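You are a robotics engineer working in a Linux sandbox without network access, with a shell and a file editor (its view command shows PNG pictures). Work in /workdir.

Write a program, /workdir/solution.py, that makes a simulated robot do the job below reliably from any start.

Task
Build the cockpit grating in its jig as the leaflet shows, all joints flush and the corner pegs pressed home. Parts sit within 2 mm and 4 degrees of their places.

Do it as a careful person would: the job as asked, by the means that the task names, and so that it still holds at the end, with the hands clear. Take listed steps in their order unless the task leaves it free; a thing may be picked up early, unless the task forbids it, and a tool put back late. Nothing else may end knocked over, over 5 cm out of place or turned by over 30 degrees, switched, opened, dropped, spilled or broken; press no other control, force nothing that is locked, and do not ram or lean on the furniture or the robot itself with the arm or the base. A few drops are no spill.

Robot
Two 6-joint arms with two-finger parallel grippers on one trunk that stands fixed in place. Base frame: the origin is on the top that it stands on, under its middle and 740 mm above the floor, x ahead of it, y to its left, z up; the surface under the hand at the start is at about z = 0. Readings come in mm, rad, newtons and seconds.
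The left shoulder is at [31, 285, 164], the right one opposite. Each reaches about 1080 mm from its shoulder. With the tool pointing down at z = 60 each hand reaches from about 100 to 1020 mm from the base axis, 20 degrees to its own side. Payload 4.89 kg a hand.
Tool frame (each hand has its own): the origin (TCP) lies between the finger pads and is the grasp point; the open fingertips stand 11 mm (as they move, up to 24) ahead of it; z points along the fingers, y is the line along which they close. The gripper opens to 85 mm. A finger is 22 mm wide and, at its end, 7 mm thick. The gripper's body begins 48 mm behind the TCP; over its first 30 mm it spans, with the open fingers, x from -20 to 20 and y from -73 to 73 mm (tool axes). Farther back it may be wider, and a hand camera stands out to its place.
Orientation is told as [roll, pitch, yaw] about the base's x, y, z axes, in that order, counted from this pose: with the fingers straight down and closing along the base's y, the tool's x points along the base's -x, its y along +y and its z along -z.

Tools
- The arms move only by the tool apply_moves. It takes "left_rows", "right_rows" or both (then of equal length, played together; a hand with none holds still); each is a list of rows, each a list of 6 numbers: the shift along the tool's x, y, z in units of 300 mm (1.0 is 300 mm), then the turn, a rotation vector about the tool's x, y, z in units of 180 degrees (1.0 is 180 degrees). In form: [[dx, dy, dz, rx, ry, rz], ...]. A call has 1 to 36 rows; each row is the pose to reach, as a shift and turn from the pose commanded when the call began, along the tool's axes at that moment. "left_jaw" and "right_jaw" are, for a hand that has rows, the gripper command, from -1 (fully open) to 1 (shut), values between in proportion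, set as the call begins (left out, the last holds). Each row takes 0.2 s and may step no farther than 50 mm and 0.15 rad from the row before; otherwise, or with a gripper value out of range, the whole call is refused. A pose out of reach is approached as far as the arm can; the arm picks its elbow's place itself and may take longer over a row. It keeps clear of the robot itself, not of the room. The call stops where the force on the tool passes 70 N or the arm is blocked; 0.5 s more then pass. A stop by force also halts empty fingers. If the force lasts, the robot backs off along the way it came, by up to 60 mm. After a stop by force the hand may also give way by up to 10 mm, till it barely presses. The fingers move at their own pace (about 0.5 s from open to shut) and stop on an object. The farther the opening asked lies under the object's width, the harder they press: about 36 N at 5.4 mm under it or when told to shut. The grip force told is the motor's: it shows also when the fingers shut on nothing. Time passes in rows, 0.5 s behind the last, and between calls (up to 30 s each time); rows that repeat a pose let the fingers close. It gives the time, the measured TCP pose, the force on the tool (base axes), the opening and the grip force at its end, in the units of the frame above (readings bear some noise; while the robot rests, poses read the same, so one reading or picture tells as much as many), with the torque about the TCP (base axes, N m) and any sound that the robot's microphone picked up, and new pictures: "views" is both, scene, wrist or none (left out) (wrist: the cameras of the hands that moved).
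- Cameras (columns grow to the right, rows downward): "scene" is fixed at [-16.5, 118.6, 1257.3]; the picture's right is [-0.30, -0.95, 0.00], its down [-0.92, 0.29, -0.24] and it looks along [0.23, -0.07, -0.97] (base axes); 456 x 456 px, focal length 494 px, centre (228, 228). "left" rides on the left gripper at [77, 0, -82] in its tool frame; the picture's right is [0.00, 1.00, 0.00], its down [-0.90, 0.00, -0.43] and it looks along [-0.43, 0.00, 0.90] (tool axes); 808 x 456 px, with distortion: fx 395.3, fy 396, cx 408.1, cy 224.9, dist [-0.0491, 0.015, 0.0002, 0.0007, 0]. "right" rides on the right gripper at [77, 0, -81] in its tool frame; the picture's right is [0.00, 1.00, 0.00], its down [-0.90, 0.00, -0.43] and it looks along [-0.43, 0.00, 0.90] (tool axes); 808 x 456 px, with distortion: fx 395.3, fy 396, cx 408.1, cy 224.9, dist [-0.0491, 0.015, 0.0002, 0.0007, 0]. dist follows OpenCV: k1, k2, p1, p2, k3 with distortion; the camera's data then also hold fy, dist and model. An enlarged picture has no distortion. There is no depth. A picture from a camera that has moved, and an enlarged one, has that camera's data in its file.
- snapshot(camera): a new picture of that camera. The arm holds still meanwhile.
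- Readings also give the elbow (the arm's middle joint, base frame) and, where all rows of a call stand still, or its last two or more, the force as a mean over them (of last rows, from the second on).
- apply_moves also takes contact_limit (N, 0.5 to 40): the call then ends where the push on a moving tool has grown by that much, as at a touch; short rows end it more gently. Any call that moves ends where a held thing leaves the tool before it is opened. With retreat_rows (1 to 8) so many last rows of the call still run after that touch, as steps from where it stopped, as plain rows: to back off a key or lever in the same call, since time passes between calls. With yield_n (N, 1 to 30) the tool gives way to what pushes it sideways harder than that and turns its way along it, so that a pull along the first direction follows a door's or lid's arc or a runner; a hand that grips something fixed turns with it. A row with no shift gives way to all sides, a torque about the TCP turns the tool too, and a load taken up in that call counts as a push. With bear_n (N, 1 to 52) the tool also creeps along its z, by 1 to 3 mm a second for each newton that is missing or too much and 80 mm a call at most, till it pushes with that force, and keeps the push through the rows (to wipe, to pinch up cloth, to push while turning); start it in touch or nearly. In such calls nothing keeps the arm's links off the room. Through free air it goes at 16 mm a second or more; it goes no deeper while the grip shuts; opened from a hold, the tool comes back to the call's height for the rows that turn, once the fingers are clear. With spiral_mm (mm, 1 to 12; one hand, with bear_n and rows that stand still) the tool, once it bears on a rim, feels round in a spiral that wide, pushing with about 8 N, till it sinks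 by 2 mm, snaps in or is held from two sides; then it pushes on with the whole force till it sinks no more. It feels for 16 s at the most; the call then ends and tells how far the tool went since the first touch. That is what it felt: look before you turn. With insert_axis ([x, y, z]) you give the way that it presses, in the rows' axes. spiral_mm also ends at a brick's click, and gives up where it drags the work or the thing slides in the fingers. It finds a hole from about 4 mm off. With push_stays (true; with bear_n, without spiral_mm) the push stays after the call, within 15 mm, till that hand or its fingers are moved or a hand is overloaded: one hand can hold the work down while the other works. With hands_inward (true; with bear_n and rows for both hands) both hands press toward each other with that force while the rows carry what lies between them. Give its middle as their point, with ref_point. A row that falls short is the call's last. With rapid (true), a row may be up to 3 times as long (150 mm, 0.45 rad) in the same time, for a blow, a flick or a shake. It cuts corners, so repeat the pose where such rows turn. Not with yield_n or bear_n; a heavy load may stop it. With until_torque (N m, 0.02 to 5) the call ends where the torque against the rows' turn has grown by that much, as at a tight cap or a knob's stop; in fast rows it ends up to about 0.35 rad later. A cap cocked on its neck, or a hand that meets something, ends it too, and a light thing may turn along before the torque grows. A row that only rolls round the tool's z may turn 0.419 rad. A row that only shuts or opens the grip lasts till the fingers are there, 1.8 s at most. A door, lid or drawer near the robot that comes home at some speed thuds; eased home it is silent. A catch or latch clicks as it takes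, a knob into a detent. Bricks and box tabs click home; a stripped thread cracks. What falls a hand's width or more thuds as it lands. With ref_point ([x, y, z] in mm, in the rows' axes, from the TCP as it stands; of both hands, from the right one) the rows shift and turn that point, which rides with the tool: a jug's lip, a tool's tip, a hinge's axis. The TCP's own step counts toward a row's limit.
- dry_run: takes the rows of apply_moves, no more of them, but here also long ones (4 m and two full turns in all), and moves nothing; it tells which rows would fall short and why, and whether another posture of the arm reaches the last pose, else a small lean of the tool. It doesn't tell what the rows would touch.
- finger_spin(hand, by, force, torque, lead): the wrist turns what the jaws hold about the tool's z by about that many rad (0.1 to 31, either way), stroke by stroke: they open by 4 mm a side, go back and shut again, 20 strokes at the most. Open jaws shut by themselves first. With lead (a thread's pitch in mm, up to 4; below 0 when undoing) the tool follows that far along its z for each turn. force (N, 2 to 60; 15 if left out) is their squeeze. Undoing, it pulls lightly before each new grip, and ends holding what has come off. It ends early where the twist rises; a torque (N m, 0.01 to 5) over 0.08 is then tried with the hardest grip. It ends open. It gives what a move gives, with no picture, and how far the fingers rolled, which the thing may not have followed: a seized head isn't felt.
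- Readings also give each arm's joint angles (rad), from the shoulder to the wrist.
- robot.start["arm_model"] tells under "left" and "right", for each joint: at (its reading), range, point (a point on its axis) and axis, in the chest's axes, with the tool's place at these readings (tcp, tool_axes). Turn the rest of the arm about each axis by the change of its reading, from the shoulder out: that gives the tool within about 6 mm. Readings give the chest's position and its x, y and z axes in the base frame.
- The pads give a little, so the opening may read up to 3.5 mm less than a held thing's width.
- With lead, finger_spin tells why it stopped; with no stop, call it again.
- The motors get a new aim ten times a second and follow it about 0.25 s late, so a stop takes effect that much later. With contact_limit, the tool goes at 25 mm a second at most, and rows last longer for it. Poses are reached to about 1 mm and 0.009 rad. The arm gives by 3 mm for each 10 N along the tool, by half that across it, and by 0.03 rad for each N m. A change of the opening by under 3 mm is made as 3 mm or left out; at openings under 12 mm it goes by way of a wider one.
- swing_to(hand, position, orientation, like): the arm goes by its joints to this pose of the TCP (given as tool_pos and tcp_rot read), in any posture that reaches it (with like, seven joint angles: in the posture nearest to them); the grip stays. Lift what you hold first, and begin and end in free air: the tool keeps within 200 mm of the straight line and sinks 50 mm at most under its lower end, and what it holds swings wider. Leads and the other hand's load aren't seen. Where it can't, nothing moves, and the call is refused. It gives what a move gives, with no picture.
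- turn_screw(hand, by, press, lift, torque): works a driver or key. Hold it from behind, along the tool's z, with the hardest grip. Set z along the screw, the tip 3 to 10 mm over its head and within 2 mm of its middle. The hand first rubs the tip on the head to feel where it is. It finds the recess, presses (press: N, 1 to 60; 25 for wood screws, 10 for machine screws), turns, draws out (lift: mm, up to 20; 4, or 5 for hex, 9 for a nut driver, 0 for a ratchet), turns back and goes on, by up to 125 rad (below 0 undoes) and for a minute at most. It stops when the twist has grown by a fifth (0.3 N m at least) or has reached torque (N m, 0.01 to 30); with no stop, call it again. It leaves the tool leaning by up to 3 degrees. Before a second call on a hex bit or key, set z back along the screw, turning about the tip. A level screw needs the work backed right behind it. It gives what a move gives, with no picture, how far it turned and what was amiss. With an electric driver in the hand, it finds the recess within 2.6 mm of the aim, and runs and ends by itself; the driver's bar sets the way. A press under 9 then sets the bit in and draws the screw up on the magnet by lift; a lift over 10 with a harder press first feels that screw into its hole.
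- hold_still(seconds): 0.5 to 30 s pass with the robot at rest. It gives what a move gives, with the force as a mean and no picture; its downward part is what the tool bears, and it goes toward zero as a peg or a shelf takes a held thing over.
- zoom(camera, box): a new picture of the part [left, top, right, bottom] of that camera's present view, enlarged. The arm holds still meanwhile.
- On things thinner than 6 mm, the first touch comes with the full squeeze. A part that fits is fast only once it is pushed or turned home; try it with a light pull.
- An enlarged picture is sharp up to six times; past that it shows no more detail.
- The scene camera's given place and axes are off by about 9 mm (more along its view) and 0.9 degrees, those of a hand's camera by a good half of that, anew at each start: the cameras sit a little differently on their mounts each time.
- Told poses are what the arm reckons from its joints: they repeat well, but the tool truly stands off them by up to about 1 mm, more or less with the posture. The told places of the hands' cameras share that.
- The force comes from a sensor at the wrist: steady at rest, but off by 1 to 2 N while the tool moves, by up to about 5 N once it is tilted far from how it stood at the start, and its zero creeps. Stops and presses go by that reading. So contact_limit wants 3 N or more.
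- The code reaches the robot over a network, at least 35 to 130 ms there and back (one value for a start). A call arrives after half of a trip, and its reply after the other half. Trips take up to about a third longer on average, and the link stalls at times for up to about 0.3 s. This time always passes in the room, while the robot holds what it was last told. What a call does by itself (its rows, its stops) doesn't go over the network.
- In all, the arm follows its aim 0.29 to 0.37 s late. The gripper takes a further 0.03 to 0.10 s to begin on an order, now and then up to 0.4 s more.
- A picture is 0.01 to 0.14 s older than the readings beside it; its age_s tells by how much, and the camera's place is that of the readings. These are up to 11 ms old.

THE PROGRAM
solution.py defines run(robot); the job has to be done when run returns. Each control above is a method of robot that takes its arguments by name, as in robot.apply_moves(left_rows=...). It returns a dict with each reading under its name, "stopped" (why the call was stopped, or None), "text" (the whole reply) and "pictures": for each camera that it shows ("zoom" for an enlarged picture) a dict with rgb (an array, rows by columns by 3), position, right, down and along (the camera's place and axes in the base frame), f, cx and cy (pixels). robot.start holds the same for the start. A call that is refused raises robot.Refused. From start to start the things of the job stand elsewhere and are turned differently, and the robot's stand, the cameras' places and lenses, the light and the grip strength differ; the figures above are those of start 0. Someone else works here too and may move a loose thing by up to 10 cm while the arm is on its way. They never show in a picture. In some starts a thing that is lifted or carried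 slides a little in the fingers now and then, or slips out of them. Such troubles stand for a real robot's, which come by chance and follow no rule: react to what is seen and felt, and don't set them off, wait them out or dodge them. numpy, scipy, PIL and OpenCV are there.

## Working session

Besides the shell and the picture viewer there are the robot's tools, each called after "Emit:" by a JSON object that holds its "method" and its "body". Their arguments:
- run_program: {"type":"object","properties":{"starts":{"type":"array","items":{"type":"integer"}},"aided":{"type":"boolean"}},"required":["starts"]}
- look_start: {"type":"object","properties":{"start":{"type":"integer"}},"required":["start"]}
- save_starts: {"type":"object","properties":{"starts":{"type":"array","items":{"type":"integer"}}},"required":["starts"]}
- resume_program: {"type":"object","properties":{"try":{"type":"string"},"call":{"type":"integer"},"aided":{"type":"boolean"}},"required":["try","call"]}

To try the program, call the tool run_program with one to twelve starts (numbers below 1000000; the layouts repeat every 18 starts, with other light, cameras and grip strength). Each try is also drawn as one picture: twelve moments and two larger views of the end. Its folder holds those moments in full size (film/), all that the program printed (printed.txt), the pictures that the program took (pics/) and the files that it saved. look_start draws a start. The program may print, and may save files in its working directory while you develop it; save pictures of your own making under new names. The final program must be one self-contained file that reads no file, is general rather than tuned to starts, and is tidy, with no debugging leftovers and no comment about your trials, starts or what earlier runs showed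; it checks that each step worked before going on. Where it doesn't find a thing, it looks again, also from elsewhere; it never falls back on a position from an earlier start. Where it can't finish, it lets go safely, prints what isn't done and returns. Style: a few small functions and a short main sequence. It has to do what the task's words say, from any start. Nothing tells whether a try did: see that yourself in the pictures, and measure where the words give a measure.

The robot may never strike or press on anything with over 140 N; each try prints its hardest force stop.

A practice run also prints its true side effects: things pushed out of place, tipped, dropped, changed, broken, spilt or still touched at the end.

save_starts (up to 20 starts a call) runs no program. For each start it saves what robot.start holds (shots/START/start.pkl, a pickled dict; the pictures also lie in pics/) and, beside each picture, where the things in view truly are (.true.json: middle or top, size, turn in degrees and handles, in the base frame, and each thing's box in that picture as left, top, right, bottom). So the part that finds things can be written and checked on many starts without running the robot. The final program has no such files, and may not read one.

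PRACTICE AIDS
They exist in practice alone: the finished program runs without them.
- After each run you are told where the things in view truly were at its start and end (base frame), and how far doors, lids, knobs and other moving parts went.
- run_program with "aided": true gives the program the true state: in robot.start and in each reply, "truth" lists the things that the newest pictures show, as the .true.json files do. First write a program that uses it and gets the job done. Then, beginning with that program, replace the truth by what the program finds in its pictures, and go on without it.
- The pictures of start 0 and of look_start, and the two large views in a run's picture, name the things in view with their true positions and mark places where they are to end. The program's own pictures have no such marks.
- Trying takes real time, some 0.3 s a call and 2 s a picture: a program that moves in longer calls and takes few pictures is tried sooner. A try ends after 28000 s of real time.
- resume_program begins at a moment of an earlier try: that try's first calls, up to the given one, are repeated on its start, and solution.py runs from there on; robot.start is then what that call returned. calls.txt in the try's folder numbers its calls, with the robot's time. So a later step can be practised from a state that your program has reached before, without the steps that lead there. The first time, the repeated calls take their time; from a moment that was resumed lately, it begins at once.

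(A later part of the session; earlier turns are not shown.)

```bash
cd /workdir; python3 -c "
import json,pickle
for s in range(18):
    seen={}
    for c in ['scene','left','right']:
        for t in json.load(open(f'shots/{s}/pics/000_{c}.true.json'))['things']:
            seen[(t['name'],tuple(t['centre']))]=t
    d=pickle.load(open(f'shots/{s}/start.pkl','rb'))
    print(s,d['left_tool_pos'],d['right_tool_pos'],d['left_tcp_rot'],d['right_tcp_rot'],d['chest position'], d['arm_model']['left']['point'][0],d['arm_model']['right']['point'][0], 'cam',d['pictures']['left']['f'],d['pictures']['left']['rgb'].shape)
    print('   ','; '.join(f\"{''.join(w[0] for w in k[0].split())} {int(k[1][0])},{int(k[1][1])},{int(t['yaw'])}\" for k,t in sorted(seen.items())))
"
```

```text
0 [571.1, 171.4, 280.6] [525.8, -195.6, 277.8] [0.0, 0.0, 0.0] [0.0, 0.002, 0.0] [0.0, 0.0, 164.1] [60.0, 420.0, 0.0] [60.0, -420.0, 0.0] cam 395.3 (456, 808, 3)
    ab 259,-442,39; ab 327,-219,17; cp 341,-296,104; cp 589,-209,51; cp 625,-289,-132; cp 632,-248,-88; l 699,74,-93; lb 334,369,2; lb 365,440,5; lfr 424,316,177; lfr 436,243,-1; sb 96,-146,53; sb 449,-441,37; sb 551,-37,87; sfr 217,53,-89; sfr 336,-141,-3
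1 [587.2, 302.0, 276.1] [530.2, -182.4, 327.5] [0.0, 0.0, 0.0] [0.0, 0.0, 0.0] [-0.1, 0.1, 163.9] [60.0, 420.0, 0.0] [60.0, -420.0, 0.0] cam 395.3 (456, 808, 3)
    ab 287,-293,-1; ab 330,-203,0; cp 138,-84,86; cp 386,-402,106; cp 573,-193,-50; cp 601,-254,27; lb 391,459,4; lb 400,590,173; lb 407,512,3; lfr 349,318,174; lfr 434,381,179; sb 270,-162,2; sb 353,-253,0; sb 468,-423,82; sfr 236,94,-100; sfr 374,-83,8
2 [519.3, 212.1, 258.8] [511.3, -230.6, 339.7] [0.0, 0.0, 0.0] [0.002, 0.0, -0.002] [-0.0, 0.1, 164.0] [60.0, 420.0, 0.0] [60.0, -420.0, 0.0] cam 395.3 (456, 808, 3)
    ab 252,-275,-2; ab 331,-346,-3; cp 182,-329,-174; cp 405,-148,114; cp 409,-305,-81; cp 532,-113,-120; lb 321,469,-6; lb 382,551,2; lb 451,408,6; lfr 361,269,0; lfr 374,340,-3; sb 194,-131,3; sb 307,-200,3; sb 318,-394,2; sfr 165,201,-93; sfr 607,-232,-96
3 [411.7, 853.7, 274.1] [388.1, 6.3, 341.3] [0.0, 0.0, 0.0] [0.0, 0.0, 0.0] [0.0, 0.1, 164.1] [60.0, 420.0, 0.0] [60.0, -420.0, 0.0] cam 395.3 (456, 808, 3)
    ab 179,-197,6; ab 264,-150,0; cp 213,83,-137; cp 425,-100,-101; cp 505,-155,-72; cp 559,-153,-80; lb 257,777,-4; lb 392,577,-3; lb 394,634,-3; lfr 275,527,-1; lfr 310,446,9; sb 257,-97,-173; sb 352,-46,4; sb 476,-209,170; sfr 168,237,77; sfr 351,49,-4
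4 [474.0, -28.5, 280.0] [521.3, -497.8, 331.1] [0.0, 0.002, 0.002] [0.002, 0.002, -0.002] [-0.0, -0.0, 164.0] [60.0, 420.0, 0.0] [60.0, -420.0, 0.0] cam 395.3 (456, 808, 3)
    ab 253,-549,-4; ab 317,-465,12; cp 330,-610,67; cp 437,-372,-93; cp 454,-440,12; cp 455,-328,135; lb 332,143,-5; lb 374,347,6; lb 400,279,3; lfr 381,59,9; lfr 427,222,4; sb 207,-671,11; sb 287,-352,-22; sb 561,-327,95; sfr 130,-258,-170; sfr 190,-69,-142
5 [660.3, 345.7, 297.5] [652.8, -255.4, 292.2] [0.0, 0.0, 0.0] [0.002, -0.002, 0.0] [0.1, 0.1, 164.2] [60.0, 420.0, 0.0] [60.0, -420.0, 0.0] cam 395.3 (456, 808, 3)
    ab 330,-247,0; ab 332,-151,-6; cp 455,-37,-176; cp 565,42,-39; cp 566,-205,-87; l 701,118,-87; lb 303,469,11; lb 361,632,14; lb 443,558,-1; lfr 293,383,0; lfr 306,325,178; sb 298,-205,3; sb 308,-83,-1; sb 356,-289,5; sfr 239,184,83; sfr 295,-32,5
6 [607.4, 14.9, 268.3] [467.5, -590.5, 313.9] [0.0, 0.0, 0.0] [-0.002, 0.0, 0.002] [0.1, 0.0, 163.9] [60.0, 420.0, 0.0] [60.0, -420.0, 0.0] cam 395.3 (456, 808, 3)
    ab 339,-368,-8; ab 357,-423,-1; cp 295,-562,-30; cp 439,-232,-126; cp 584,-324,74; l 665,-31,-85; lb 229,306,-5; lb 334,442,-7; lb 353,258,0; lfr 370,218,0; lfr 377,166,-4; sb 297,-300,-4; sb 299,-491,172; sb 488,-572,-79; sfr 201,-105,-73; sfr 309,-235,-1
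7 [582.0, 457.5, 248.7] [558.8, -54.1, 336.5] [0.0, 0.0, 0.0] [0.0, 0.0, 0.0] [-0.1, -0.0, 164.1] [60.0, 420.0, 0.0] [60.0, -420.0, 0.0] cam 395.3 (456, 808, 3)
    bc 670,630,86; cp 465,-74,-96; cp 500,87,-127; cp 510,19,30; cp 540,-238,17; l 647,63,-91; lb 429,407,173; lfr 383,607,-6
8 [564.1, 313.3, 276.9] [550.7, -106.9, 283.4] [0.0, 0.0, 0.002] [0.0, 0.0, 0.0] [0.1, -0.0, 163.9] [60.0, 420.0, 0.0] [60.0, -420.0, 0.0] cam 395.3 (456, 808, 3)
    ab 58,-198,81; ab 295,-193,1; cp 237,-282,121; cp 291,-451,-178; cp 523,-103,101; cp 621,-134,-13; lb 103,139,86; lb 320,471,0; lb 394,539,-14; lfr 309,339,-4; lfr 313,430,1; sb 279,-366,6; sb 285,-240,1; sb 295,-150,-2; sfr 195,55,-84; sfr 235,-86,-1
9 [558.6, 51.3, 314.5] [560.9, -441.0, 288.3] [0.0, 0.0, 0.0] [-0.002, 0.002, 0.0] [0.1, -0.0, 164.1] [60.0, 420.0, 0.0] [60.0, -420.0, 0.0] cam 395.3 (456, 808, 3)
    ab 311,-447,178; ab 345,-350,0; cp 478,-557,138; cp 607,-236,-153; cp 646,-314,23; l 717,7,-89; lb 272,347,6; lb 347,465,179; lb 383,276,-3; lfr 325,220,-1; lfr 345,138,12; sb 304,-535,8; sb 336,-293,-1; sb 353,-401,-1; sfr 230,-84,-71; sfr 257,-244,-4
10 [591.4, 217.6, 282.2] [518.0, -214.4, 320.0] [0.0, 0.0, 0.0] [0.0, 0.0, 0.003] [-0.1, -0.1, 164.2] [60.0, 420.0, 0.0] [60.0, -420.0, 0.0] cam 395.3 (456, 808, 3)
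    ab 263,-194,-2; ab 285,-302,5; cp 344,-67,-98; cp 388,-387,57; cp 506,81,75; cp 570,-240,-13; lb 149,558,-5; lb 330,483,1; lb 333,429,2; lfr 300,369,-2; lfr 338,301,178; sb 188,-463,-105; sb 199,-144,0; sb 296,-251,4; sfr 155,134,114; sfr 280,-104,0
11 [634.7, 313.2, 321.2] [606.2, -229.9, 280.6] [0.0, 0.0, 0.0] [0.0, 0.0, 0.0] [-0.1, -0.1, 163.9] [60.0, 420.0, 0.0] [60.0, -420.0, 0.0] cam 395.3 (456, 808, 3)
    ab 357,-247,-1; ab 591,-304,-98; cp 133,-132,-38; cp 274,-374,110; cp 532,-129,67; cp 540,8,-175; lb 349,413,-2; lb 370,372,0; lb 403,576,144; lfr 285,323,-2; lfr 322,245,0; sb 242,-297,-176; sb 273,-468,2; sb 330,-206,0; sfr 206,74,-63; sfr 273,-139,-14
12 [527.9, 189.9, 323.7] [542.8, -321.5, 265.5] [0.0, 0.0, 0.0] [0.0, 0.0, 0.0] [-0.0, -0.1, 164.0] [60.0, 420.0, 0.0] [60.0, -420.0, 0.0] cam 395.3 (456, 808, 3)
    ab 228,-269,26; ab 291,-388,-3; cp 468,-11,-169; cp 480,112,138; cp 485,-66,-50; l 636,158,-86; lb 360,353,0; lb 398,574,53; lb 423,415,-180; lfr 336,233,-3; lfr 337,296,0; sb 254,-183,-6; sb 367,-516,172; sb 502,-299,83; sfr 181,42,102; sfr 288,-124,-2
13 [549.1, 115.2, 304.1] [551.2, -244.8, 329.7] [0.0, 0.0, 0.0] [0.0, 0.0, 0.002] [0.0, 0.0, 163.9] [60.0, 420.0, 0.0] [60.0, -420.0, 0.0] cam 395.3 (456, 808, 3)
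    ab 330,-347,0; ab 330,-253,0; cp 241,-179,-79; cp 411,-170,-99; cp 544,-244,168; cp 546,-405,-82; l 720,63,-90; lb 260,486,178; lb 385,376,0; lb 394,419,2; lfr 370,318,0; lfr 381,257,6; sb 348,-299,4; sb 587,-79,-88; sfr 212,-130,-178; sfr 227,10,-80
14 [538.2, 158.6, 347.4] [627.3, -297.2, 250.7] [0.0, 0.0, 0.0] [0.0, 0.0, 0.0] [0.1, -0.0, 164.1] [60.0, 420.0, 0.0] [60.0, -420.0, 0.0] cam 395.3 (456, 808, 3)
    ab 271,-265,28; ab 309,-356,1; cp 312,-459,33; cp 404,-236,67; cp 467,-474,-159; cp 537,-7,111; lb 412,370,0; lb 419,562,0; lb 480,409,179; lfr 319,267,-3; lfr 343,330,0; sb 331,-129,9; sb 366,-409,1; sb 459,-234,-89; sfr 177,50,-160; sfr 530,186,95
15 [543.5, 141.7, 316.0] [676.6, -335.9, 244.0] [0.0, 0.002, 0.002] [-0.002, -0.002, 0.003] [0.1, 0.1, 164.1] [60.0, 420.0, 0.0] [60.0, -420.0, 0.0] cam 395.3 (456, 808, 3)
    ab 293,-415,2; ab 336,-294,11; cp 528,-137,-61; cp 555,-13,45; cp 557,-223,-39; l 704,-15,-91; lb 333,334,-180; lb 355,512,132; lb 370,371,0; lfr 325,272,-4; lfr 376,203,-4; sb 264,-225,4; sb 330,-350,0; sb 384,-554,-10; sfr 192,18,-69; sfr 255,-178,0
16 [545.5, 131.3, 272.0] [641.1, -420.3, 263.2] [0.0, 0.0, 0.0] [0.0, 0.0, 0.0] [-0.1, -0.1, 164.0] [60.0, 420.0, 0.0] [60.0, -420.0, 0.0] cam 395.3 (456, 808, 3)
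    ab 133,-191,-74; ab 425,-391,178; cp 314,-325,-90; cp 425,-344,-40; cp 537,-213,-27; cp 556,-163,68; lb 387,419,0; lb 387,467,4; lb 445,357,9; lfr 297,272,-3; lfr 340,192,7; sb 272,-463,79; sb 352,-283,5; sb 474,-502,46; sfr 224,44,-78; sfr 331,-192,-10
17 [386.1, -41.4, 341.9] [510.0, -490.8, 287.5] [0.0, 0.0, 0.0] [0.0, 0.0, 0.002] [-0.1, -0.0, 163.8] [60.0, 420.0, 0.0] [60.0, -420.0, 0.0] cam 395.3 (456, 808, 3)
    ab 231,-569,-13; ab 309,-453,3; cp 262,-208,154; cp 542,-365,99; cp 557,-510,-123; cp 659,-376,154; lb 290,251,-1; lb 320,184,-5; lb 391,346,20; lfr 228,39,3; lfr 375,111,1; sb 307,-691,-136; sb 318,-504,3; sb 343,-401,-6; sfr 161,-215,-62; sfr 336,-339,8
```

View /workdir/runs/002_start4/pics/000_scene.png

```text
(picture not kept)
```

View /workdir/runs/002_start4/pics/000_left.png

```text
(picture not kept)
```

```bash
cd /workdir; cat > base.py <<'EOF'
import numpy as np, cv2, pickle, time
from scipy.spatial.transform import Rotation as Rot
R0=np.diag([-1.,1,-1])
def rot(roll=0,pitch=0,yaw=0): return Rot.from_euler('xyz',[roll,pitch,yaw]).as_matrix()@R0
class Arm:
    def __init__(s,robot,side):
        s.robot,s.side=robot,side; s.last=robot.start
        s.p=np.array(robot.start[side+'_tool_pos']); s.R=rot(*robot.start[side+'_tcp_rot'])
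    def move(s,p,R=None,step=40,astep=0.12,jaw=None,hold=0,**kw):
        p=np.array(p,float); R=s.R if R is None else R
        d=s.R.T@(p-s.p); w=Rot.from_matrix(s.R.T@R).as_rotvec()
        n=int(max(1,np.ceil(np.linalg.norm(d)/step),np.ceil(np.linalg.norm(w)/astep)))
        rows=[list(d*k/n/300)+list(w*k/n/np.pi) for k in range(1,n+1)]
        rows+= [rows[-1]]*hold
        a={s.side+'_rows':rows}
        if jaw is not None: a[s.side+'_jaw']=jaw
        r=s.robot.apply_moves(**a,**kw); s.last=r
        s.p,s.R=p,R
        print(s.side,'to',p.round(1),'at',r[s.side+'_tool_pos'],r[s.side+'_tcp_rot'],r[s.side+'_contact_force'],r[s.side+'_grip_width'],r['stopped'])
        return r
EOF
cat base.py > solution.py; cat >> solution.py <<'EOF'
def run(robot):
    L=Arm(robot,'left'); Rr=Arm(robot,'right')
    out={}
    print(robot.start.get('truth'))
    r=L.move([430,74,300],rot(0,-0.75,0),views='wrist'); print(r['text']); out['leaf']=r['pictures']
    for i,b in enumerate([[200,0,404,115],[404,0,608,115],[200,100,404,215],[404,100,608,215],[200,200,404,315],[404,200,608,315]]):
        r=robot.zoom(camera='left',box=b); out['z%d'%i]=r['pictures']
    print(r['text']); print({k:v for k,v in r['pictures']['zoom'].items() if k!='rgb'}, r['pictures']['zoom']['rgb'].shape)
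    r=L.move([400,50,200],rot(0,0.44,0),views='wrist'); out['jig']=r['pictures']
    r=robot.zoom(camera='left',box=[200,0,608,330]); out['zj']=r['pictures']
    print(r['text']); print({k:v for k,v in r['pictures']['zoom'].items() if k!='rgb'}, r['pictures']['zoom']['rgb'].shape)
    pickle.dump(out,open('out.pkl','wb'))
EOF
```

```text
(no output)
```

Emit:
{"method": "run_program", "body": {"starts": [0], "aided": true}}

```text
start 0: the program ran to its end; ended at 6 s after 9 calls; force stops 0; side effects: none; picture: runs/003_start0/film.png
truly, at the start (base frame, mm): long frame rail middle [436.0, 243.0, 10.0], turned -1.0 degrees; long frame rail middle [424.0, 316.0, 10.0], turned 177.0 degrees; long batten middle [334.0, 369.0, 10.0], turned 2.0 degrees; long batten middle [365.0, 440.0, 10.0], turned 5.0 degrees; short frame rail middle [217.0, 53.0, 10.0], turned -89.0 degrees; short frame rail middle [336.0, -141.0, 10.0], turned -3.0 degrees; short batten middle [551.0, -37.0, 10.0], turned 87.0 degrees; ash batten middle [327.0, -219.0, 10.0], turned 17.0 degrees; short batten middle [96.0, -146.0, 10.0], turned 53.0 degrees; ash batten middle [259.0, -442.0, 10.0], turned 39.0 degrees; short batten middle [449.0, -441.0, 10.0], turned 37.0 degrees; corner peg middle [341.0, -296.0, 5.0], turned 104.0 degrees; corner peg middle [589.0, -209.0, 5.0], turned 51.0 degrees; corner peg middle [632.0, -248.0, 5.0], turned -88.0 degrees; corner peg middle [625.0, -289.0, 5.0], turned -132.0 degrees; leaflet middle [699.0, 74.0, 133.0], turned -93.0 degrees
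truly, at the end (base frame, mm): long frame rail middle [436.0, 243.0, 10.0], turned -1.0 degrees; long frame rail middle [424.0, 316.0, 10.0], turned 177.0 degrees; long batten middle [334.0, 369.0, 10.0], turned 2.0 degrees; long batten middle [365.0, 440.0, 10.0], turned 5.0 degrees; short frame rail middle [217.0, 53.0, 10.0], turned -89.0 degrees; short frame rail middle [336.0, -141.0, 10.0], turned -3.0 degrees; short batten middle [551.0, -37.0, 10.0], turned 87.0 degrees; ash batten middle [327.0, -219.0, 10.0], turned 17.0 degrees; short batten middle [96.0, -146.0, 10.0], turned 53.0 degrees; ash batten middle [259.0, -442.0, 10.0], turned 39.0 degrees; short batten middle [449.0, -441.0, 10.0], turned 37.0 degrees; corner peg middle [341.0, -296.0, 5.0], turned 104.0 degrees; corner peg middle [589.0, -209.0, 5.0], turned 51.0 degrees; corner peg middle [632.0, -248.0, 5.0], turned -88.0 degrees; corner peg middle [625.0, -289.0, 5.0], turned -132.0 degrees; leaflet middle [699.0, 74.0, 133.0], turned -93.0 degrees
 20.0]}, {'name': 'ash batten', 'centre': [259.0, -442.0, 10.0], 'size': [198.0, 18.0, 20.0], 'yaw': 39.0, 'tilt': 0, 'foot_top_z': [0.0, 20.0]}, {'name': 'short batten', 'centre': [449.0, -441.0, 10.0], 'size': [198.0, 18.0, 20.0], 'yaw': 37.0, 'tilt': 0, 'foot_top_z': [0.0, 20.0]}, {'name': 'corner peg', 'centre': [341.0, -296.0, 5.0], 'size': [10.0, 10.0, 32.0], 'yaw': 104.0, 'tilt': 90, 'foot_top_z': [0.0, 10.0]}, {'name': 'corner peg', 'centre': [589.0, -209.0, 5.0], 'size': [10.0, 10.0, 32.0], 'yaw': 51.0, 'tilt': 90, 'foot_top_z': [0.0, 10.0]}, {'name': 'corner peg', 'centre': [632.0, -248.0, 5.0], 'size': [10.0, 10.0, 32.0], 'yaw': -88.0, 'tilt': 90, 'foot_top_z': [0.0, 10.0]}, {'name': 'corner peg', 'centre': [625.0, -289.0, 5.0], 'size':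 [10.0, 10.0, 32.0], 'yaw': -132.0, 'tilt': 90, 'foot_top_z': [0.0, 10.0]}, {'name': 'leaflet', 'centre': [699.0, 74.0, 133.0], 'size': [420.0, 193.0, 265.0], 'yaw': -93.0, 'tilt': 0, 'foot_top_z': [0.0, 265.0]}]
left to [430.  74. 300.] at [429.8, 73.8, 300.4] [-0.005, -0.75, 0.005] [-1.6, 0.4, -0.9] 85.3 None
time: 2.1
left_tool_pos: [429.8, 73.8, 300.4]
left_tcp_rot: [-0.005, -0.75, 0.005]
left_contact_force: [-1.6, 0.4, -0.9]
left_moment: [-0.04, -0.28, 0.0]
left_grip_width: 85.3
left_grip_force: 0.1
left_joint angles: [0.696, -0.136, 0.0, 2.143, 2.628, 2.021, 0.553]
left_elbow: [10.9, 452.2, 585.0]
right_tool_pos: [525.8, -195.6, 277.7]
right_tcp_rot: [0.0, 0.002, 0.0]
right_contact_force: [0.1, 0.0, -0.1]
right_moment: [0.0, 0.01, 0.0]
right_grip_width: 85.3
right_grip_force: 0.1
right_joint angles: [0.187, 0.031, 0.0, 1.716, 1.747, 1.569, 0.187]
right_elbow: [72.0, -411.0, 589.0]
left joints allow a turn about the tool's z of: [3.491, -2.443]
chest position: [0.0, 0.0, 164.1]
chest axes: [[1.0, 0.0, 0.0], [0.0, 1.0, 0.0], [0.0, 0.0, 1.0]]
3.91 times; it has an f, cx and cy of its own
{'position': array([317.6,  73.9, 307.6]), 'right': array([-0.0015,  1.    , -0.0024]), 'down': array([0.3709, 0.0029, 0.9287]), 'along': array([ 9.287e-01,  6.000e-04, -3.709e-01]), 'f': 1545.9, 'cx': 15.9, 'cy': 98.6, 'age_s': 0.036} (455, 808, 3)
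left to [400.  50. 200.] at [399.6, 50.0, 200.5] [0.002, 0.44, 0.003] [1.7, -1.5, 0.2] 85.3 None
1.35 times; it has an f, cx and cy of its own
{'position': array([364.2,  49.8, 307. ]), 'right': array([-0.0026,  1.    ,  0.0026]), 'down': array([1.    , 0.0026, 0.0027]), 'along': array([ 0.0027,  0.0026, -1.    ]), 'f': 533.8, 'cx': 410.2, 'cy': 311.2, 'age_s': 0.021} (455, 808, 3)
```

```bash
cd /workdir; ls -R runs/003_start0 | head -60; cat runs/003_start0/calls.txt; ls
```

```text
runs/003_start0:
calls.txt
film
film.png
out.pkl
pics
printed.txt
solution.py

runs/003_start0/film:
00_0s.png
01_0s.png
02_0s.png
03_6s.png
04_6s.png
05_6s.png
06_6s.png
07_6s.png
08_6s.png
09_6s.png
10_6s.png
11_6s.png

runs/003_start0/pics:
000_left.json
000_left.png
000_right.json
000_right.png
000_scene.json
000_scene.png
001_left.json
001_left.png
002_zoom.json
002_zoom.png
003_zoom.json
003_zoom.png
004_zoom.json
004_zoom.png
005_zoom.json
005_zoom.png
006_zoom.json
006_zoom.png
007_zoom.json
007_zoom.png
008_left.json
008_left.png
010_zoom.json
010_zoom.png
1 2.1 s apply_moves
2 2.3 s zoom
3 2.4 s zoom
4 2.5 s zoom
5 2.6 s zoom
6 2.8 s zoom
7 2.9 s zoom
8 5.7 s apply_moves
9 5.8 s zoom
base.py
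pics
runs
shots
solution.py
start0
tmp
```

```bash
cd /workdir; python3 -c "
from PIL import Image
W=Image.new('RGB',(808*2,455*3))
for i in range(6):
    W.paste(Image.open(f'runs/003_start0/pics/00{i+2}_zoom.png'),(808*(i%2),455*(i//2)))
W.rotate(180).save('tmp/a.png')
W=Image.new('RGB',(808*2,456*2))
for i,n in enumerate(['001_left','008_left','010_zoom']):
    W.paste(Image.open(f'runs/003_start0/pics/{n}.png'),(808*(i%2),456*(i//2)))
W.save('tmp/b.png')
"
```

```text
(no output)
```

View /workdir/tmp/a.png

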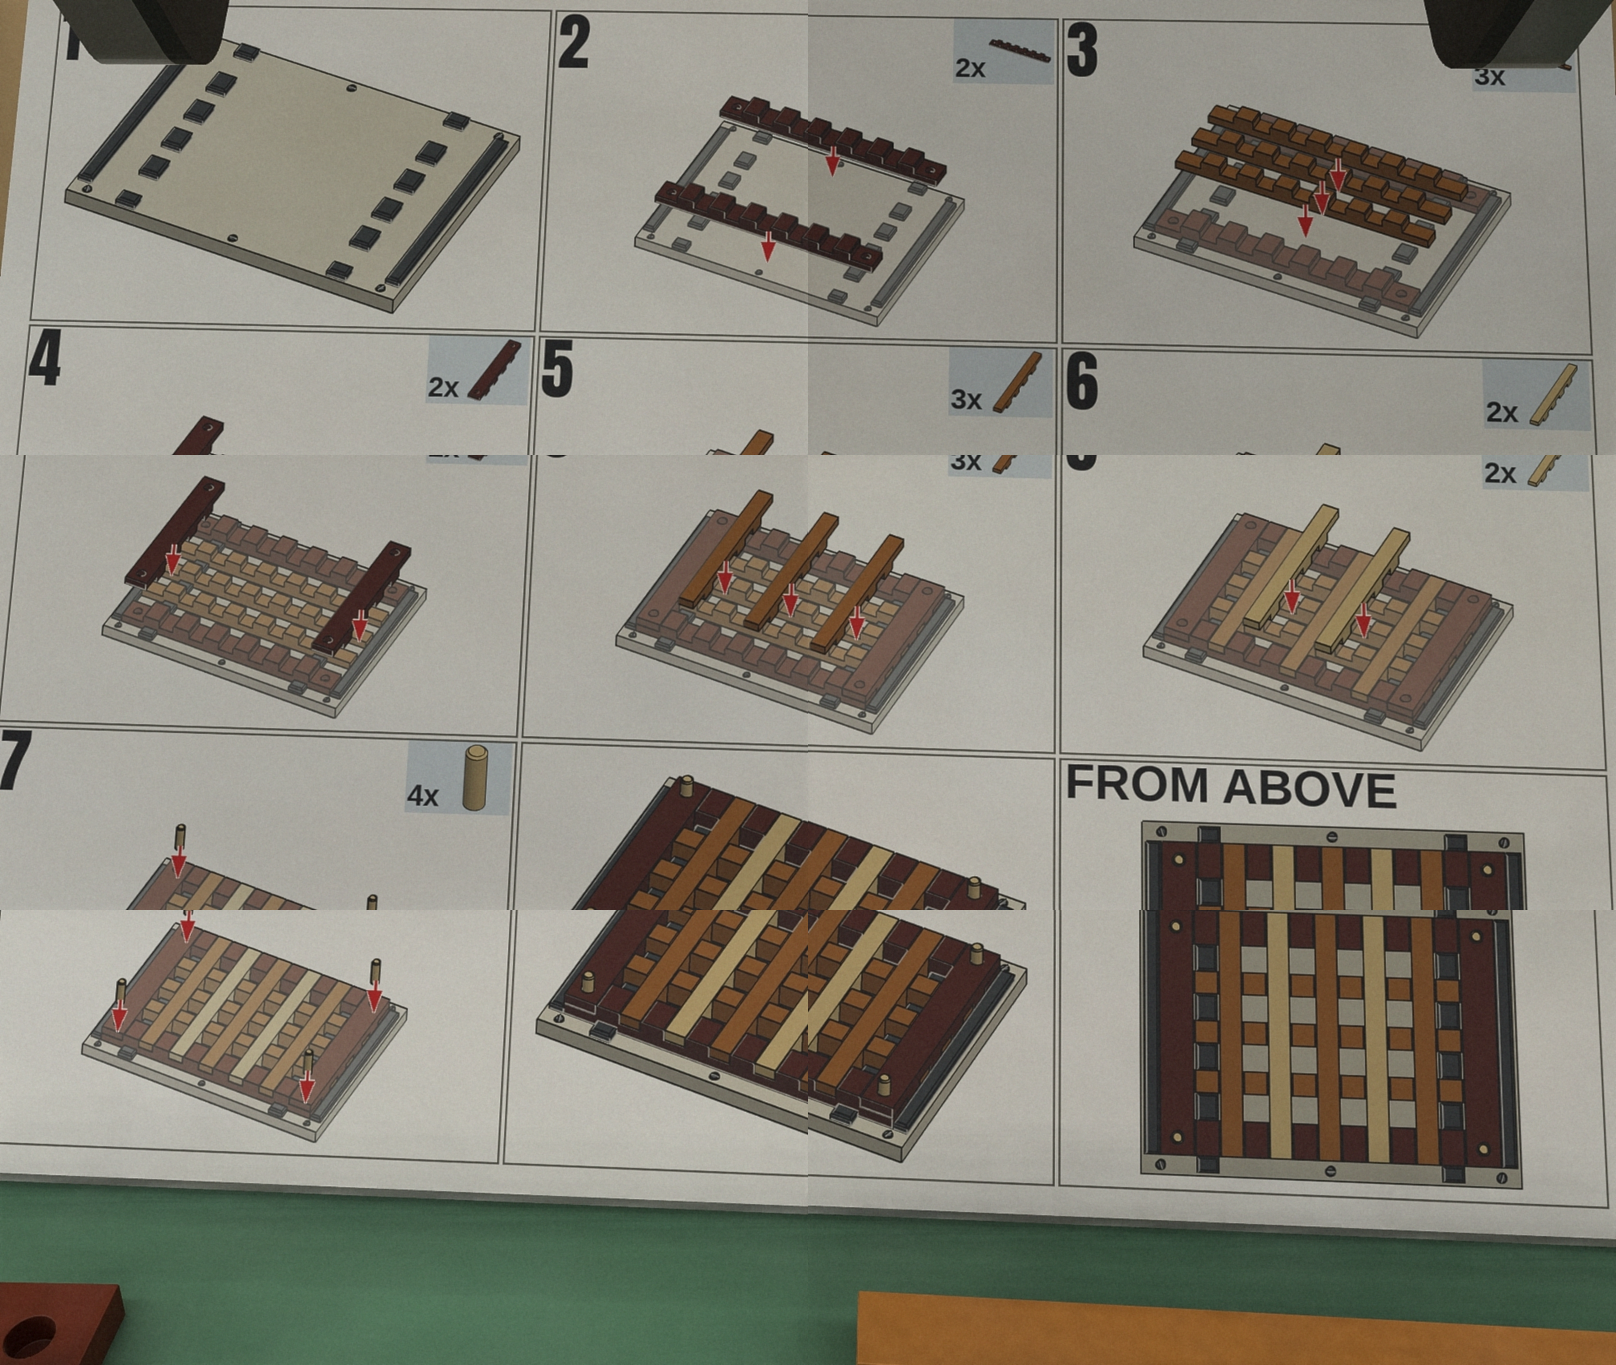

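View /workdir/tmp/b.png

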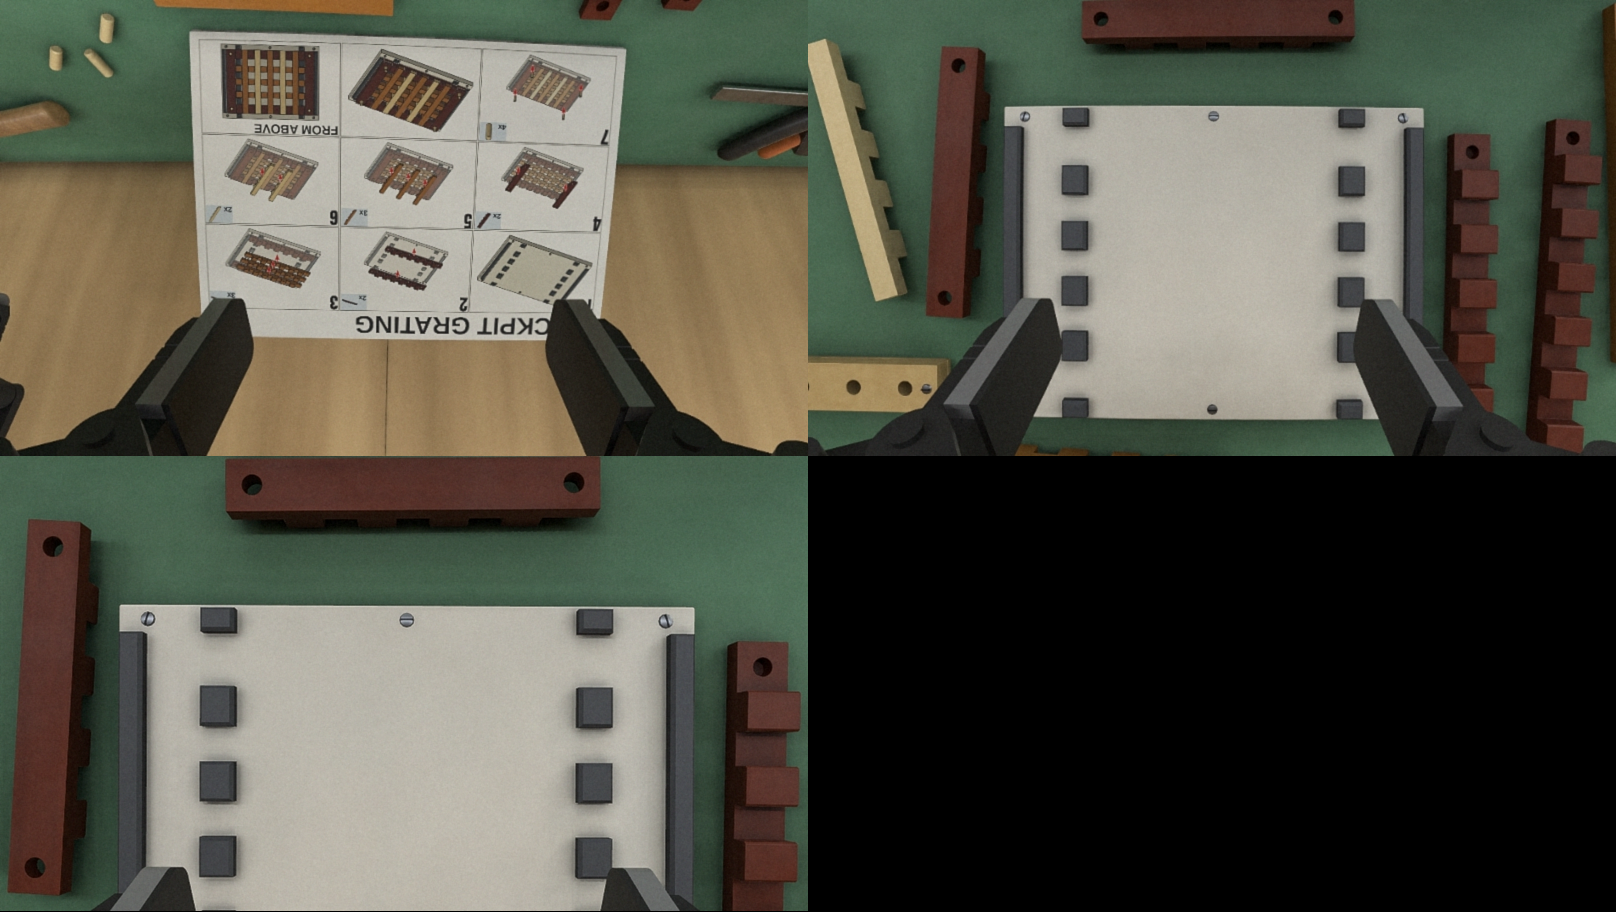

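```bash
cd /workdir; cat base.py > solution.py; cat >> solution.py <<'EOF'
def run(robot):
    L=Arm(robot,'left'); Rr=Arm(robot,'right')
    out={'views':[],'zooms':[]}
    def look(A,cam,R,zoom=None):
        p=np.array(cam)-R@np.array([77,0,-82.])
        r=A.move(p,R,views='wrist',hold=2); out['views'].append((A.side,r['pictures'][A.side],r[A.side+'_tool_pos'],r[A.side+'_tcp_rot']))
        for z in zoom or []:
            r=robot.zoom(camera=A.side,box=z); out['zooms'].append((A.side,r['pictures']['zoom'],r[A.side+'_tool_pos'],r[A.side+'_tcp_rot']))
    Rr.move([400,-450,300])
    c=np.array([395,49,0.])
    for yaw,pitch,h,off in [(0,0.44,330,50),(0,0,250,-30),(1.2,0.2,280,10),(-1.2,0.2,280,10),(-2.0,0,250,-30),(0,-0.4,200,-160)]:
        R=rot(0,pitch,yaw); f=np.array([np.cos(yaw),np.sin(yaw),0])
        look(L,c+f*off+[0,0,h],R)
    # low side views of the jig and parts
    L.move([400,100,250],rot(0,0,0))
    look(L,[200,150,90],rot(0,-0.65,0),zoom=[[340,130,475,206],[430,130,565,206],[340,200,475,276]])
    L.move([400,100,250],rot(0,0,0))
    look(L,[500,130,110],rot(0,-0.5,1.5708),zoom=[[340,130,475,206],[300,170,570,322]])
    L.move([400,300,250],rot(0,0,0))
    look(L,[340,243,150],rot(0,0.44,0),zoom=[[340,130,475,206],[340,190,475,266]])
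    look(L,[330,150,170],rot(0,0.44,0),zoom=[[340,90,540,203],[340,190,475,266]])
    L.move([400,50,250],rot(0,0,0))
    # touches
    for w,jaw in [(0,1),(20,0.53),(40,0.06),(85,-1)]:
        L.move([395,49,55],jaw=jaw,hold=3)
        r=L.move([395,49,10],step=5,contact_limit=4); print(r['text'] if w==0 else '')
        L.p=np.array(r['left_tool_pos']); L.move([395,49,55])
    L.move([395,49,100],jaw=1); L.move([270,150,100]); L.move([270,150,40])
    r=L.move([270,150,10],step=5,contact_limit=4); L.p=np.array(r['left_tool_pos']); L.move([270,150,100],views='wrist')
    pickle.dump(out,open('out.pkl','wb'))
EOF
```

```text
(no output)
```

Emit:
{"method": "run_program", "body": {"starts": [0], "aided": true}}

```text
start 0: the program crashed; ended at 26 s after 10 calls; force stops 0; side effects: none; picture: runs/004_start0/film.png
truly, at the start (base frame, mm): long frame rail middle [436.0, 243.0, 10.0], turned -1.0 degrees; long frame rail middle [424.0, 316.0, 10.0], turned 177.0 degrees; long batten middle [334.0, 369.0, 10.0], turned 2.0 degrees; long batten middle [365.0, 440.0, 10.0], turned 5.0 degrees; short frame rail middle [217.0, 53.0, 10.0], turned -89.0 degrees; short frame rail middle [336.0, -141.0, 10.0], turned -3.0 degrees; short batten middle [551.0, -37.0, 10.0], turned 87.0 degrees; ash batten middle [327.0, -219.0, 10.0], turned 17.0 degrees; short batten middle [96.0, -146.0, 10.0], turned 53.0 degrees; ash batten middle [259.0, -442.0, 10.0], turned 39.0 degrees; short batten middle [449.0, -441.0, 10.0], turned 37.0 degrees; corner peg middle [341.0, -296.0, 5.0], turned 104.0 degrees; corner peg middle [589.0, -209.0, 5.0], turned 51.0 degrees; corner peg middle [632.0, -248.0, 5.0], turned -88.0 degrees; corner peg middle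 [625.0, -289.0, 5.0], turned -132.0 degrees; leaflet middle [699.0, 74.0, 133.0], turned -93.0 degrees
truly, at the end (base frame, mm): long frame rail middle [436.0, 243.0, 10.0], turned -1.0 degrees; long frame rail middle [424.0, 316.0, 10.0], turned 177.0 degrees; long batten middle [334.0, 369.0, 10.0], turned 2.0 degrees; long batten middle [365.0, 440.0, 10.0], turned 5.0 degrees; long batten middle [274.0, 573.0, 10.0], turned -144.0 degrees; short frame rail middle [217.0, 53.0, 10.0], turned -89.0 degrees; short frame rail middle [336.0, -141.0, 10.0], turned -3.0 degrees; short batten middle [551.0, -37.0, 10.0], turned 87.0 degrees; ash batten middle [327.0, -219.0, 10.0], turned 17.0 degrees; short batten middle [96.0, -146.0, 10.0], turned 53.0 degrees; ash batten middle [259.0, -442.0, 10.0], turned 39.0 degrees; short batten middle [449.0, -441.0, 10.0], turned 37.0 degrees; corner peg middle [341.0, -296.0, 5.0], turned 104.0 degrees; corner peg middle [589.0, -209.0, 5.0], turned 51.0 degrees; corner peg middle [632.0, -248.0, 5.0], turned -88.0 degrees; corner peg middle [625.0, -289.0, 5.0], turned -132.0 degrees
right to [ 400. -450.  300.] at [399.4, -449.2, 299.1] [0.005, -0.002, 0.0] [0.5, 0.0, -0.1] 85.3 None
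left to [479.7  49.  223. ] at [479.8, 48.8, 222.9] [0.003, 0.436, 0.0] [2.0, -0.9, 0.1] 85.3 None
left to [442.  49. 168.] at [442.1, 49.2, 167.8] [0.0, -0.001, 0.0] [-0.1, 0.2, 0.3] 85.3 None
left to [420.1 113.5 184.3] at [420.5, 114.0, 184.0] [0.003, 0.202, 1.203] [0.3, -1.5, 0.0] 85.3 None
left to [420.1 -15.5 184.3] at [419.5, -15.1, 184.9] [-0.004, 0.202, -1.201] [0.5, 0.6, 0.6] 85.3 None
left to [375.4   6.3 168. ] at [375.7, 6.7, 168.0] [0.004, -0.002, -2.002] [0.5, 0.3, -0.6] 85.3 None
left to [337.9  49.  154.5] at [337.8, 49.2, 154.4] [-0.002, -0.4, -0.002] [-1.1, 0.8, 0.0] 85.3 None
left to [400. 100. 250.] at [399.8, 100.5, 250.7] [-0.002, 0.0, 0.0] [-0.4, 0.0, -0.1] 85.3 None
left to [310.9 150.   71.3] at [310.4, 149.6, 71.4] [0.004, -0.647, 0.0] [-1.6, 0.3, -0.3] 85.3 None
Traceback (most recent call last):
  File "solution.py", line 36, in run
    look(L,[200,150,90],rot(0,-0.65,0),zoom=[[340,130,475,206],[430,130,565,206],[340,200,475,276]])
    ~~~~^^^^^^^^^^^^^^^^^^^^^^^^^^^^^^^^^^^^^^^^^^^^^^^^^^^^^^^^^^^^^^^^^^^^^^^^^^^^^^^^^^^^^^^^^^^^
  File "solution.py", line 28, in look
    r=robot.zoom(camera=A.side,box=z); out['zooms'].append((A.side,r['pictures']['zoom'],r[A.side+'_tool_pos'],r[A.side+'_tcp_rot']))
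                                                                                         ~^^^^^^^^^^^^^^^^^^^^
KeyError: 'left_tool_pos'
```

```bash
cd /workdir; python3 - <<'EOF'
s=open('solution.py').read()
s=s.replace("r=robot.zoom(camera=A.side,box=z); out['zooms'].append((A.side,r['pictures']['zoom'],","q=robot.zoom(camera=A.side,box=z); out['zooms'].append((A.side,q['pictures']['zoom'],")
open('solution.py','w').write(s)
EOF
```

```text
(no output)
```

Emit:
{"method": "run_program", "body": {"starts": [0], "aided": true}}

```text
start 0: the program ran to its end; ended at 69 s after 41 calls; force stops 0; side effects: none; picture: runs/005_start0/film.png
truly, at the start (base frame, mm): long frame rail middle [436.0, 243.0, 10.0], turned -1.0 degrees; long frame rail middle [424.0, 316.0, 10.0], turned 177.0 degrees; long batten middle [334.0, 369.0, 10.0], turned 2.0 degrees; long batten middle [365.0, 440.0, 10.0], turned 5.0 degrees; short frame rail middle [217.0, 53.0, 10.0], turned -89.0 degrees; short frame rail middle [336.0, -141.0, 10.0], turned -3.0 degrees; short batten middle [551.0, -37.0, 10.0], turned 87.0 degrees; ash batten middle [327.0, -219.0, 10.0], turned 17.0 degrees; short batten middle [96.0, -146.0, 10.0], turned 53.0 degrees; ash batten middle [259.0, -442.0, 10.0], turned 39.0 degrees; short batten middle [449.0, -441.0, 10.0], turned 37.0 degrees; corner peg middle [341.0, -296.0, 5.0], turned 104.0 degrees; corner peg middle [589.0, -209.0, 5.0], turned 51.0 degrees; corner peg middle [632.0, -248.0, 5.0], turned -88.0 degrees; corner peg middle [625.0, -289.0, 5.0], turned -132.0 degrees; leaflet middle [699.0, 74.0, 133.0], turned -93.0 degrees
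truly, at the end (base frame, mm): long frame rail middle [436.0, 243.0, 10.0], turned -1.0 degrees; long frame rail middle [424.0, 316.0, 10.0], turned 177.0 degrees; long batten middle [334.0, 369.0, 10.0], turned 2.0 degrees; long batten middle [365.0, 440.0, 10.0], turned 5.0 degrees; long batten middle [274.0, 573.0, 10.0], turned -144.0 degrees; short frame rail middle [217.0, 53.0, 10.0], turned -89.0 degrees; short frame rail middle [336.0, -141.0, 10.0], turned -3.0 degrees; short batten middle [551.0, -37.0, 10.0], turned 87.0 degrees; ash batten middle [327.0, -219.0, 10.0], turned 17.0 degrees; short batten middle [96.0, -146.0, 10.0], turned 53.0 degrees; ash batten middle [259.0, -442.0, 10.0], turned 39.0 degrees; short batten middle [449.0, -441.0, 10.0], turned 37.0 degrees; corner peg middle [341.0, -296.0, 5.0], turned 104.0 degrees; corner peg middle [589.0, -209.0, 5.0], turned 51.0 degrees; corner peg middle [632.0, -248.0, 5.0], turned -88.0 degrees; corner peg middle [625.0, -289.0, 5.0], turned -132.0 degrees
.433, 0.0, 2.025, 1.592, 1.571, -0.492]
right_elbow: [-94.1, -330.1, 550.0]
left joints allow a turn about the tool's z of: [3.491, -2.443]
chest position: [0.0, 0.0, 164.1]
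chest axes: [[1.0, 0.0, 0.0], [0.0, 1.0, 0.0], [0.0, 0.0, 1.0]]
stopped in row 5 (left hand): the force on the tool changed by as much as was asked; the commanded pose now lies on the row's line, as far along as the tool got
left to [395.  49.  55.] at [394.9, 48.9, 54.6] [-0.002, 0.002, -0.002] [0.2, 0.2, -0.5] 0.0 None
left to [395.  49.  55.] at [394.9, 48.8, 54.6] [-0.002, 0.002, -0.002] [0.2, 0.1, -0.7] 20.2 None
left to [395.  49.  10.] at [395.4, 48.7, 39.2] [0.0, 0.002, -0.002] [0.0, 0.1, 1.6] 20.2 stopped in row 5 (left hand): the force on the tool changed by as much as was asked; the commanded pose now lies on the row's line, as far along as the tool got

left to [395.  49.  55.] at [394.9, 49.1, 54.6] [-0.002, 0.002, -0.002] [0.2, 0.3, -0.4] 20.2 None
left to [395.  49.  55.] at [394.9, 49.1, 54.5] [-0.002, 0.002, -0.002] [0.4, 0.5, -0.5] 40.0 None
left to [395.  49.  10.] at [394.9, 49.0, 37.6] [0.0, 0.002, -0.002] [-0.5, -0.2, 1.6] 40.0 stopped in row 6 (left hand): the force on the tool changed by as much as was asked; the commanded pose now lies on the row's line, as far along as the tool got

left to [395.  49.  55.] at [394.5, 49.5, 54.5] [-0.002, 0.002, -0.002] [0.7, 0.2, -0.1] 40.0 None
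left to [395.  49.  55.] at [394.5, 49.5, 54.4] [-0.002, 0.002, -0.002] [0.5, 0.2, -0.2] 85.3 None
left to [395.  49.  10.] at [394.8, 48.9, 25.8] [0.0, 0.002, -0.002] [0.0, -0.1, 1.4] 85.3 stopped in row 8 (left hand): the force on the tool changed by as much as was asked; the commanded pose now lies on the row's line, as far along as the tool got

left to [395.  49.  55.] at [395.1, 49.7, 54.7] [-0.002, 0.002, -0.002] [0.2, -0.1, -0.2] 85.3 None
left to [395.  49. 100.] at [395.0, 49.7, 99.8] [-0.002, 0.0, -0.002] [-0.2, 0.2, -0.3] 0.0 None
left to [270. 150. 100.] at [269.7, 150.3, 100.0] [-0.006, -0.004, -0.001] [0.3, 0.1, 0.1] 0.0 None
left to [270. 150.  40.] at [269.7, 151.1, 40.1] [-0.002, 0.002, -0.002] [0.2, 0.1, 0.4] 0.0 None
left to [270. 150.  10.] at [269.7, 150.8, 38.8] [-0.002, 0.0, -0.002] [0.2, -0.5, 1.0] 0.0 stopped in row 2 (left hand): the force on the tool changed by as much as was asked; the commanded pose now lies on the row's line, as far along as the tool got
left to [270. 150. 100.] at [270.1, 149.9, 100.3] [-0.003, -0.002, -0.002] [0.1, 0.1, -0.5] 0.0 None
```

```bash
cd /workdir; grep -n "^left to" runs/005_start0/printed.txt | cut -c1-110 | sed -n 8,20p; python3 -c "
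import pickle
from PIL import Image
o=pickle.load(open('runs/005_start0/out.pkl','rb'))
def mont(ims,name,c=2):
    W=Image.new('RGB',(808*c,456*((len(ims)+c-1)//c)))
    for i,im in enumerate(ims): W.paste(Image.fromarray(im),(808*(i%c),456*(i//c)))
    W.save(name)
mont([v[1]['rgb'] for v in o['views'][:6]],'tmp/a.png')
mont([v[1]['rgb'] for v in o['zooms']],'tmp/b.png')
"
```

```text
9:left to [310.9 150.   71.3] at [310.7, 150.0, 71.6] [0.004, -0.649, 0.0] [-1.6, 0.2, -0.3] 85.3 None
10:left to [400. 100. 250.] at [399.7, 100.0, 250.7] [-0.002, 0.002, 0.002] [-0.4, 0.2, 0.1] 85.3 None
11:left to [500.  236.9  75. ] at [499.7, 236.9, 74.8] [0.002, -0.499, 1.571] [0.2, 1.4, 1.1] 85.3 None
12:left to [400. 300. 250.] at [399.7, 299.9, 250.0] [0.004, 0.0, 0.0] [0.1, 0.1, -0.4] 85.3 None
13:left to [374.7 243.   43. ] at [374.0, 243.3, 42.8] [0.0, 0.44, -0.002] [2.0, -1.5, 0.2] 85.3 None
14:left to [364.7 150.   63. ] at [364.3, 149.8, 63.2] [0.0, 0.44, -0.002] [2.0, -1.0, -0.4] 85.3 None
15:left to [400.  50. 250.] at [399.2, 50.1, 250.7] [0.0, 0.002, -0.002] [-0.1, 0.2, -0.3] 85.3 None
16:left to [395.  49.  55.] at [394.1, 48.9, 55.3] [-0.002, 0.002, -0.002] [0.5, 0.2, 0.2] 0.0 None
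17:left to [395.  49.  10.] at [394.4, 48.9, 39.1] [0.0, 0.002, -0.002] [-0.4, 0.1, 1.4] 0.0 stopped in row 5 
39:left to [395.  49.  55.] at [394.9, 48.9, 54.6] [-0.002, 0.002, -0.002] [0.2, 0.2, -0.5] 0.0 None
40:left to [395.  49.  55.] at [394.9, 48.8, 54.6] [-0.002, 0.002, -0.002] [0.2, 0.1, -0.7] 20.2 None
41:left to [395.  49.  10.] at [395.4, 48.7, 39.2] [0.0, 0.002, -0.002] [0.0, 0.1, 1.6] 20.2 stopped in row 5 
43:left to [395.  49.  55.] at [394.9, 49.1, 54.6] [-0.002, 0.002, -0.002] [0.2, 0.3, -0.4] 20.2 None
```

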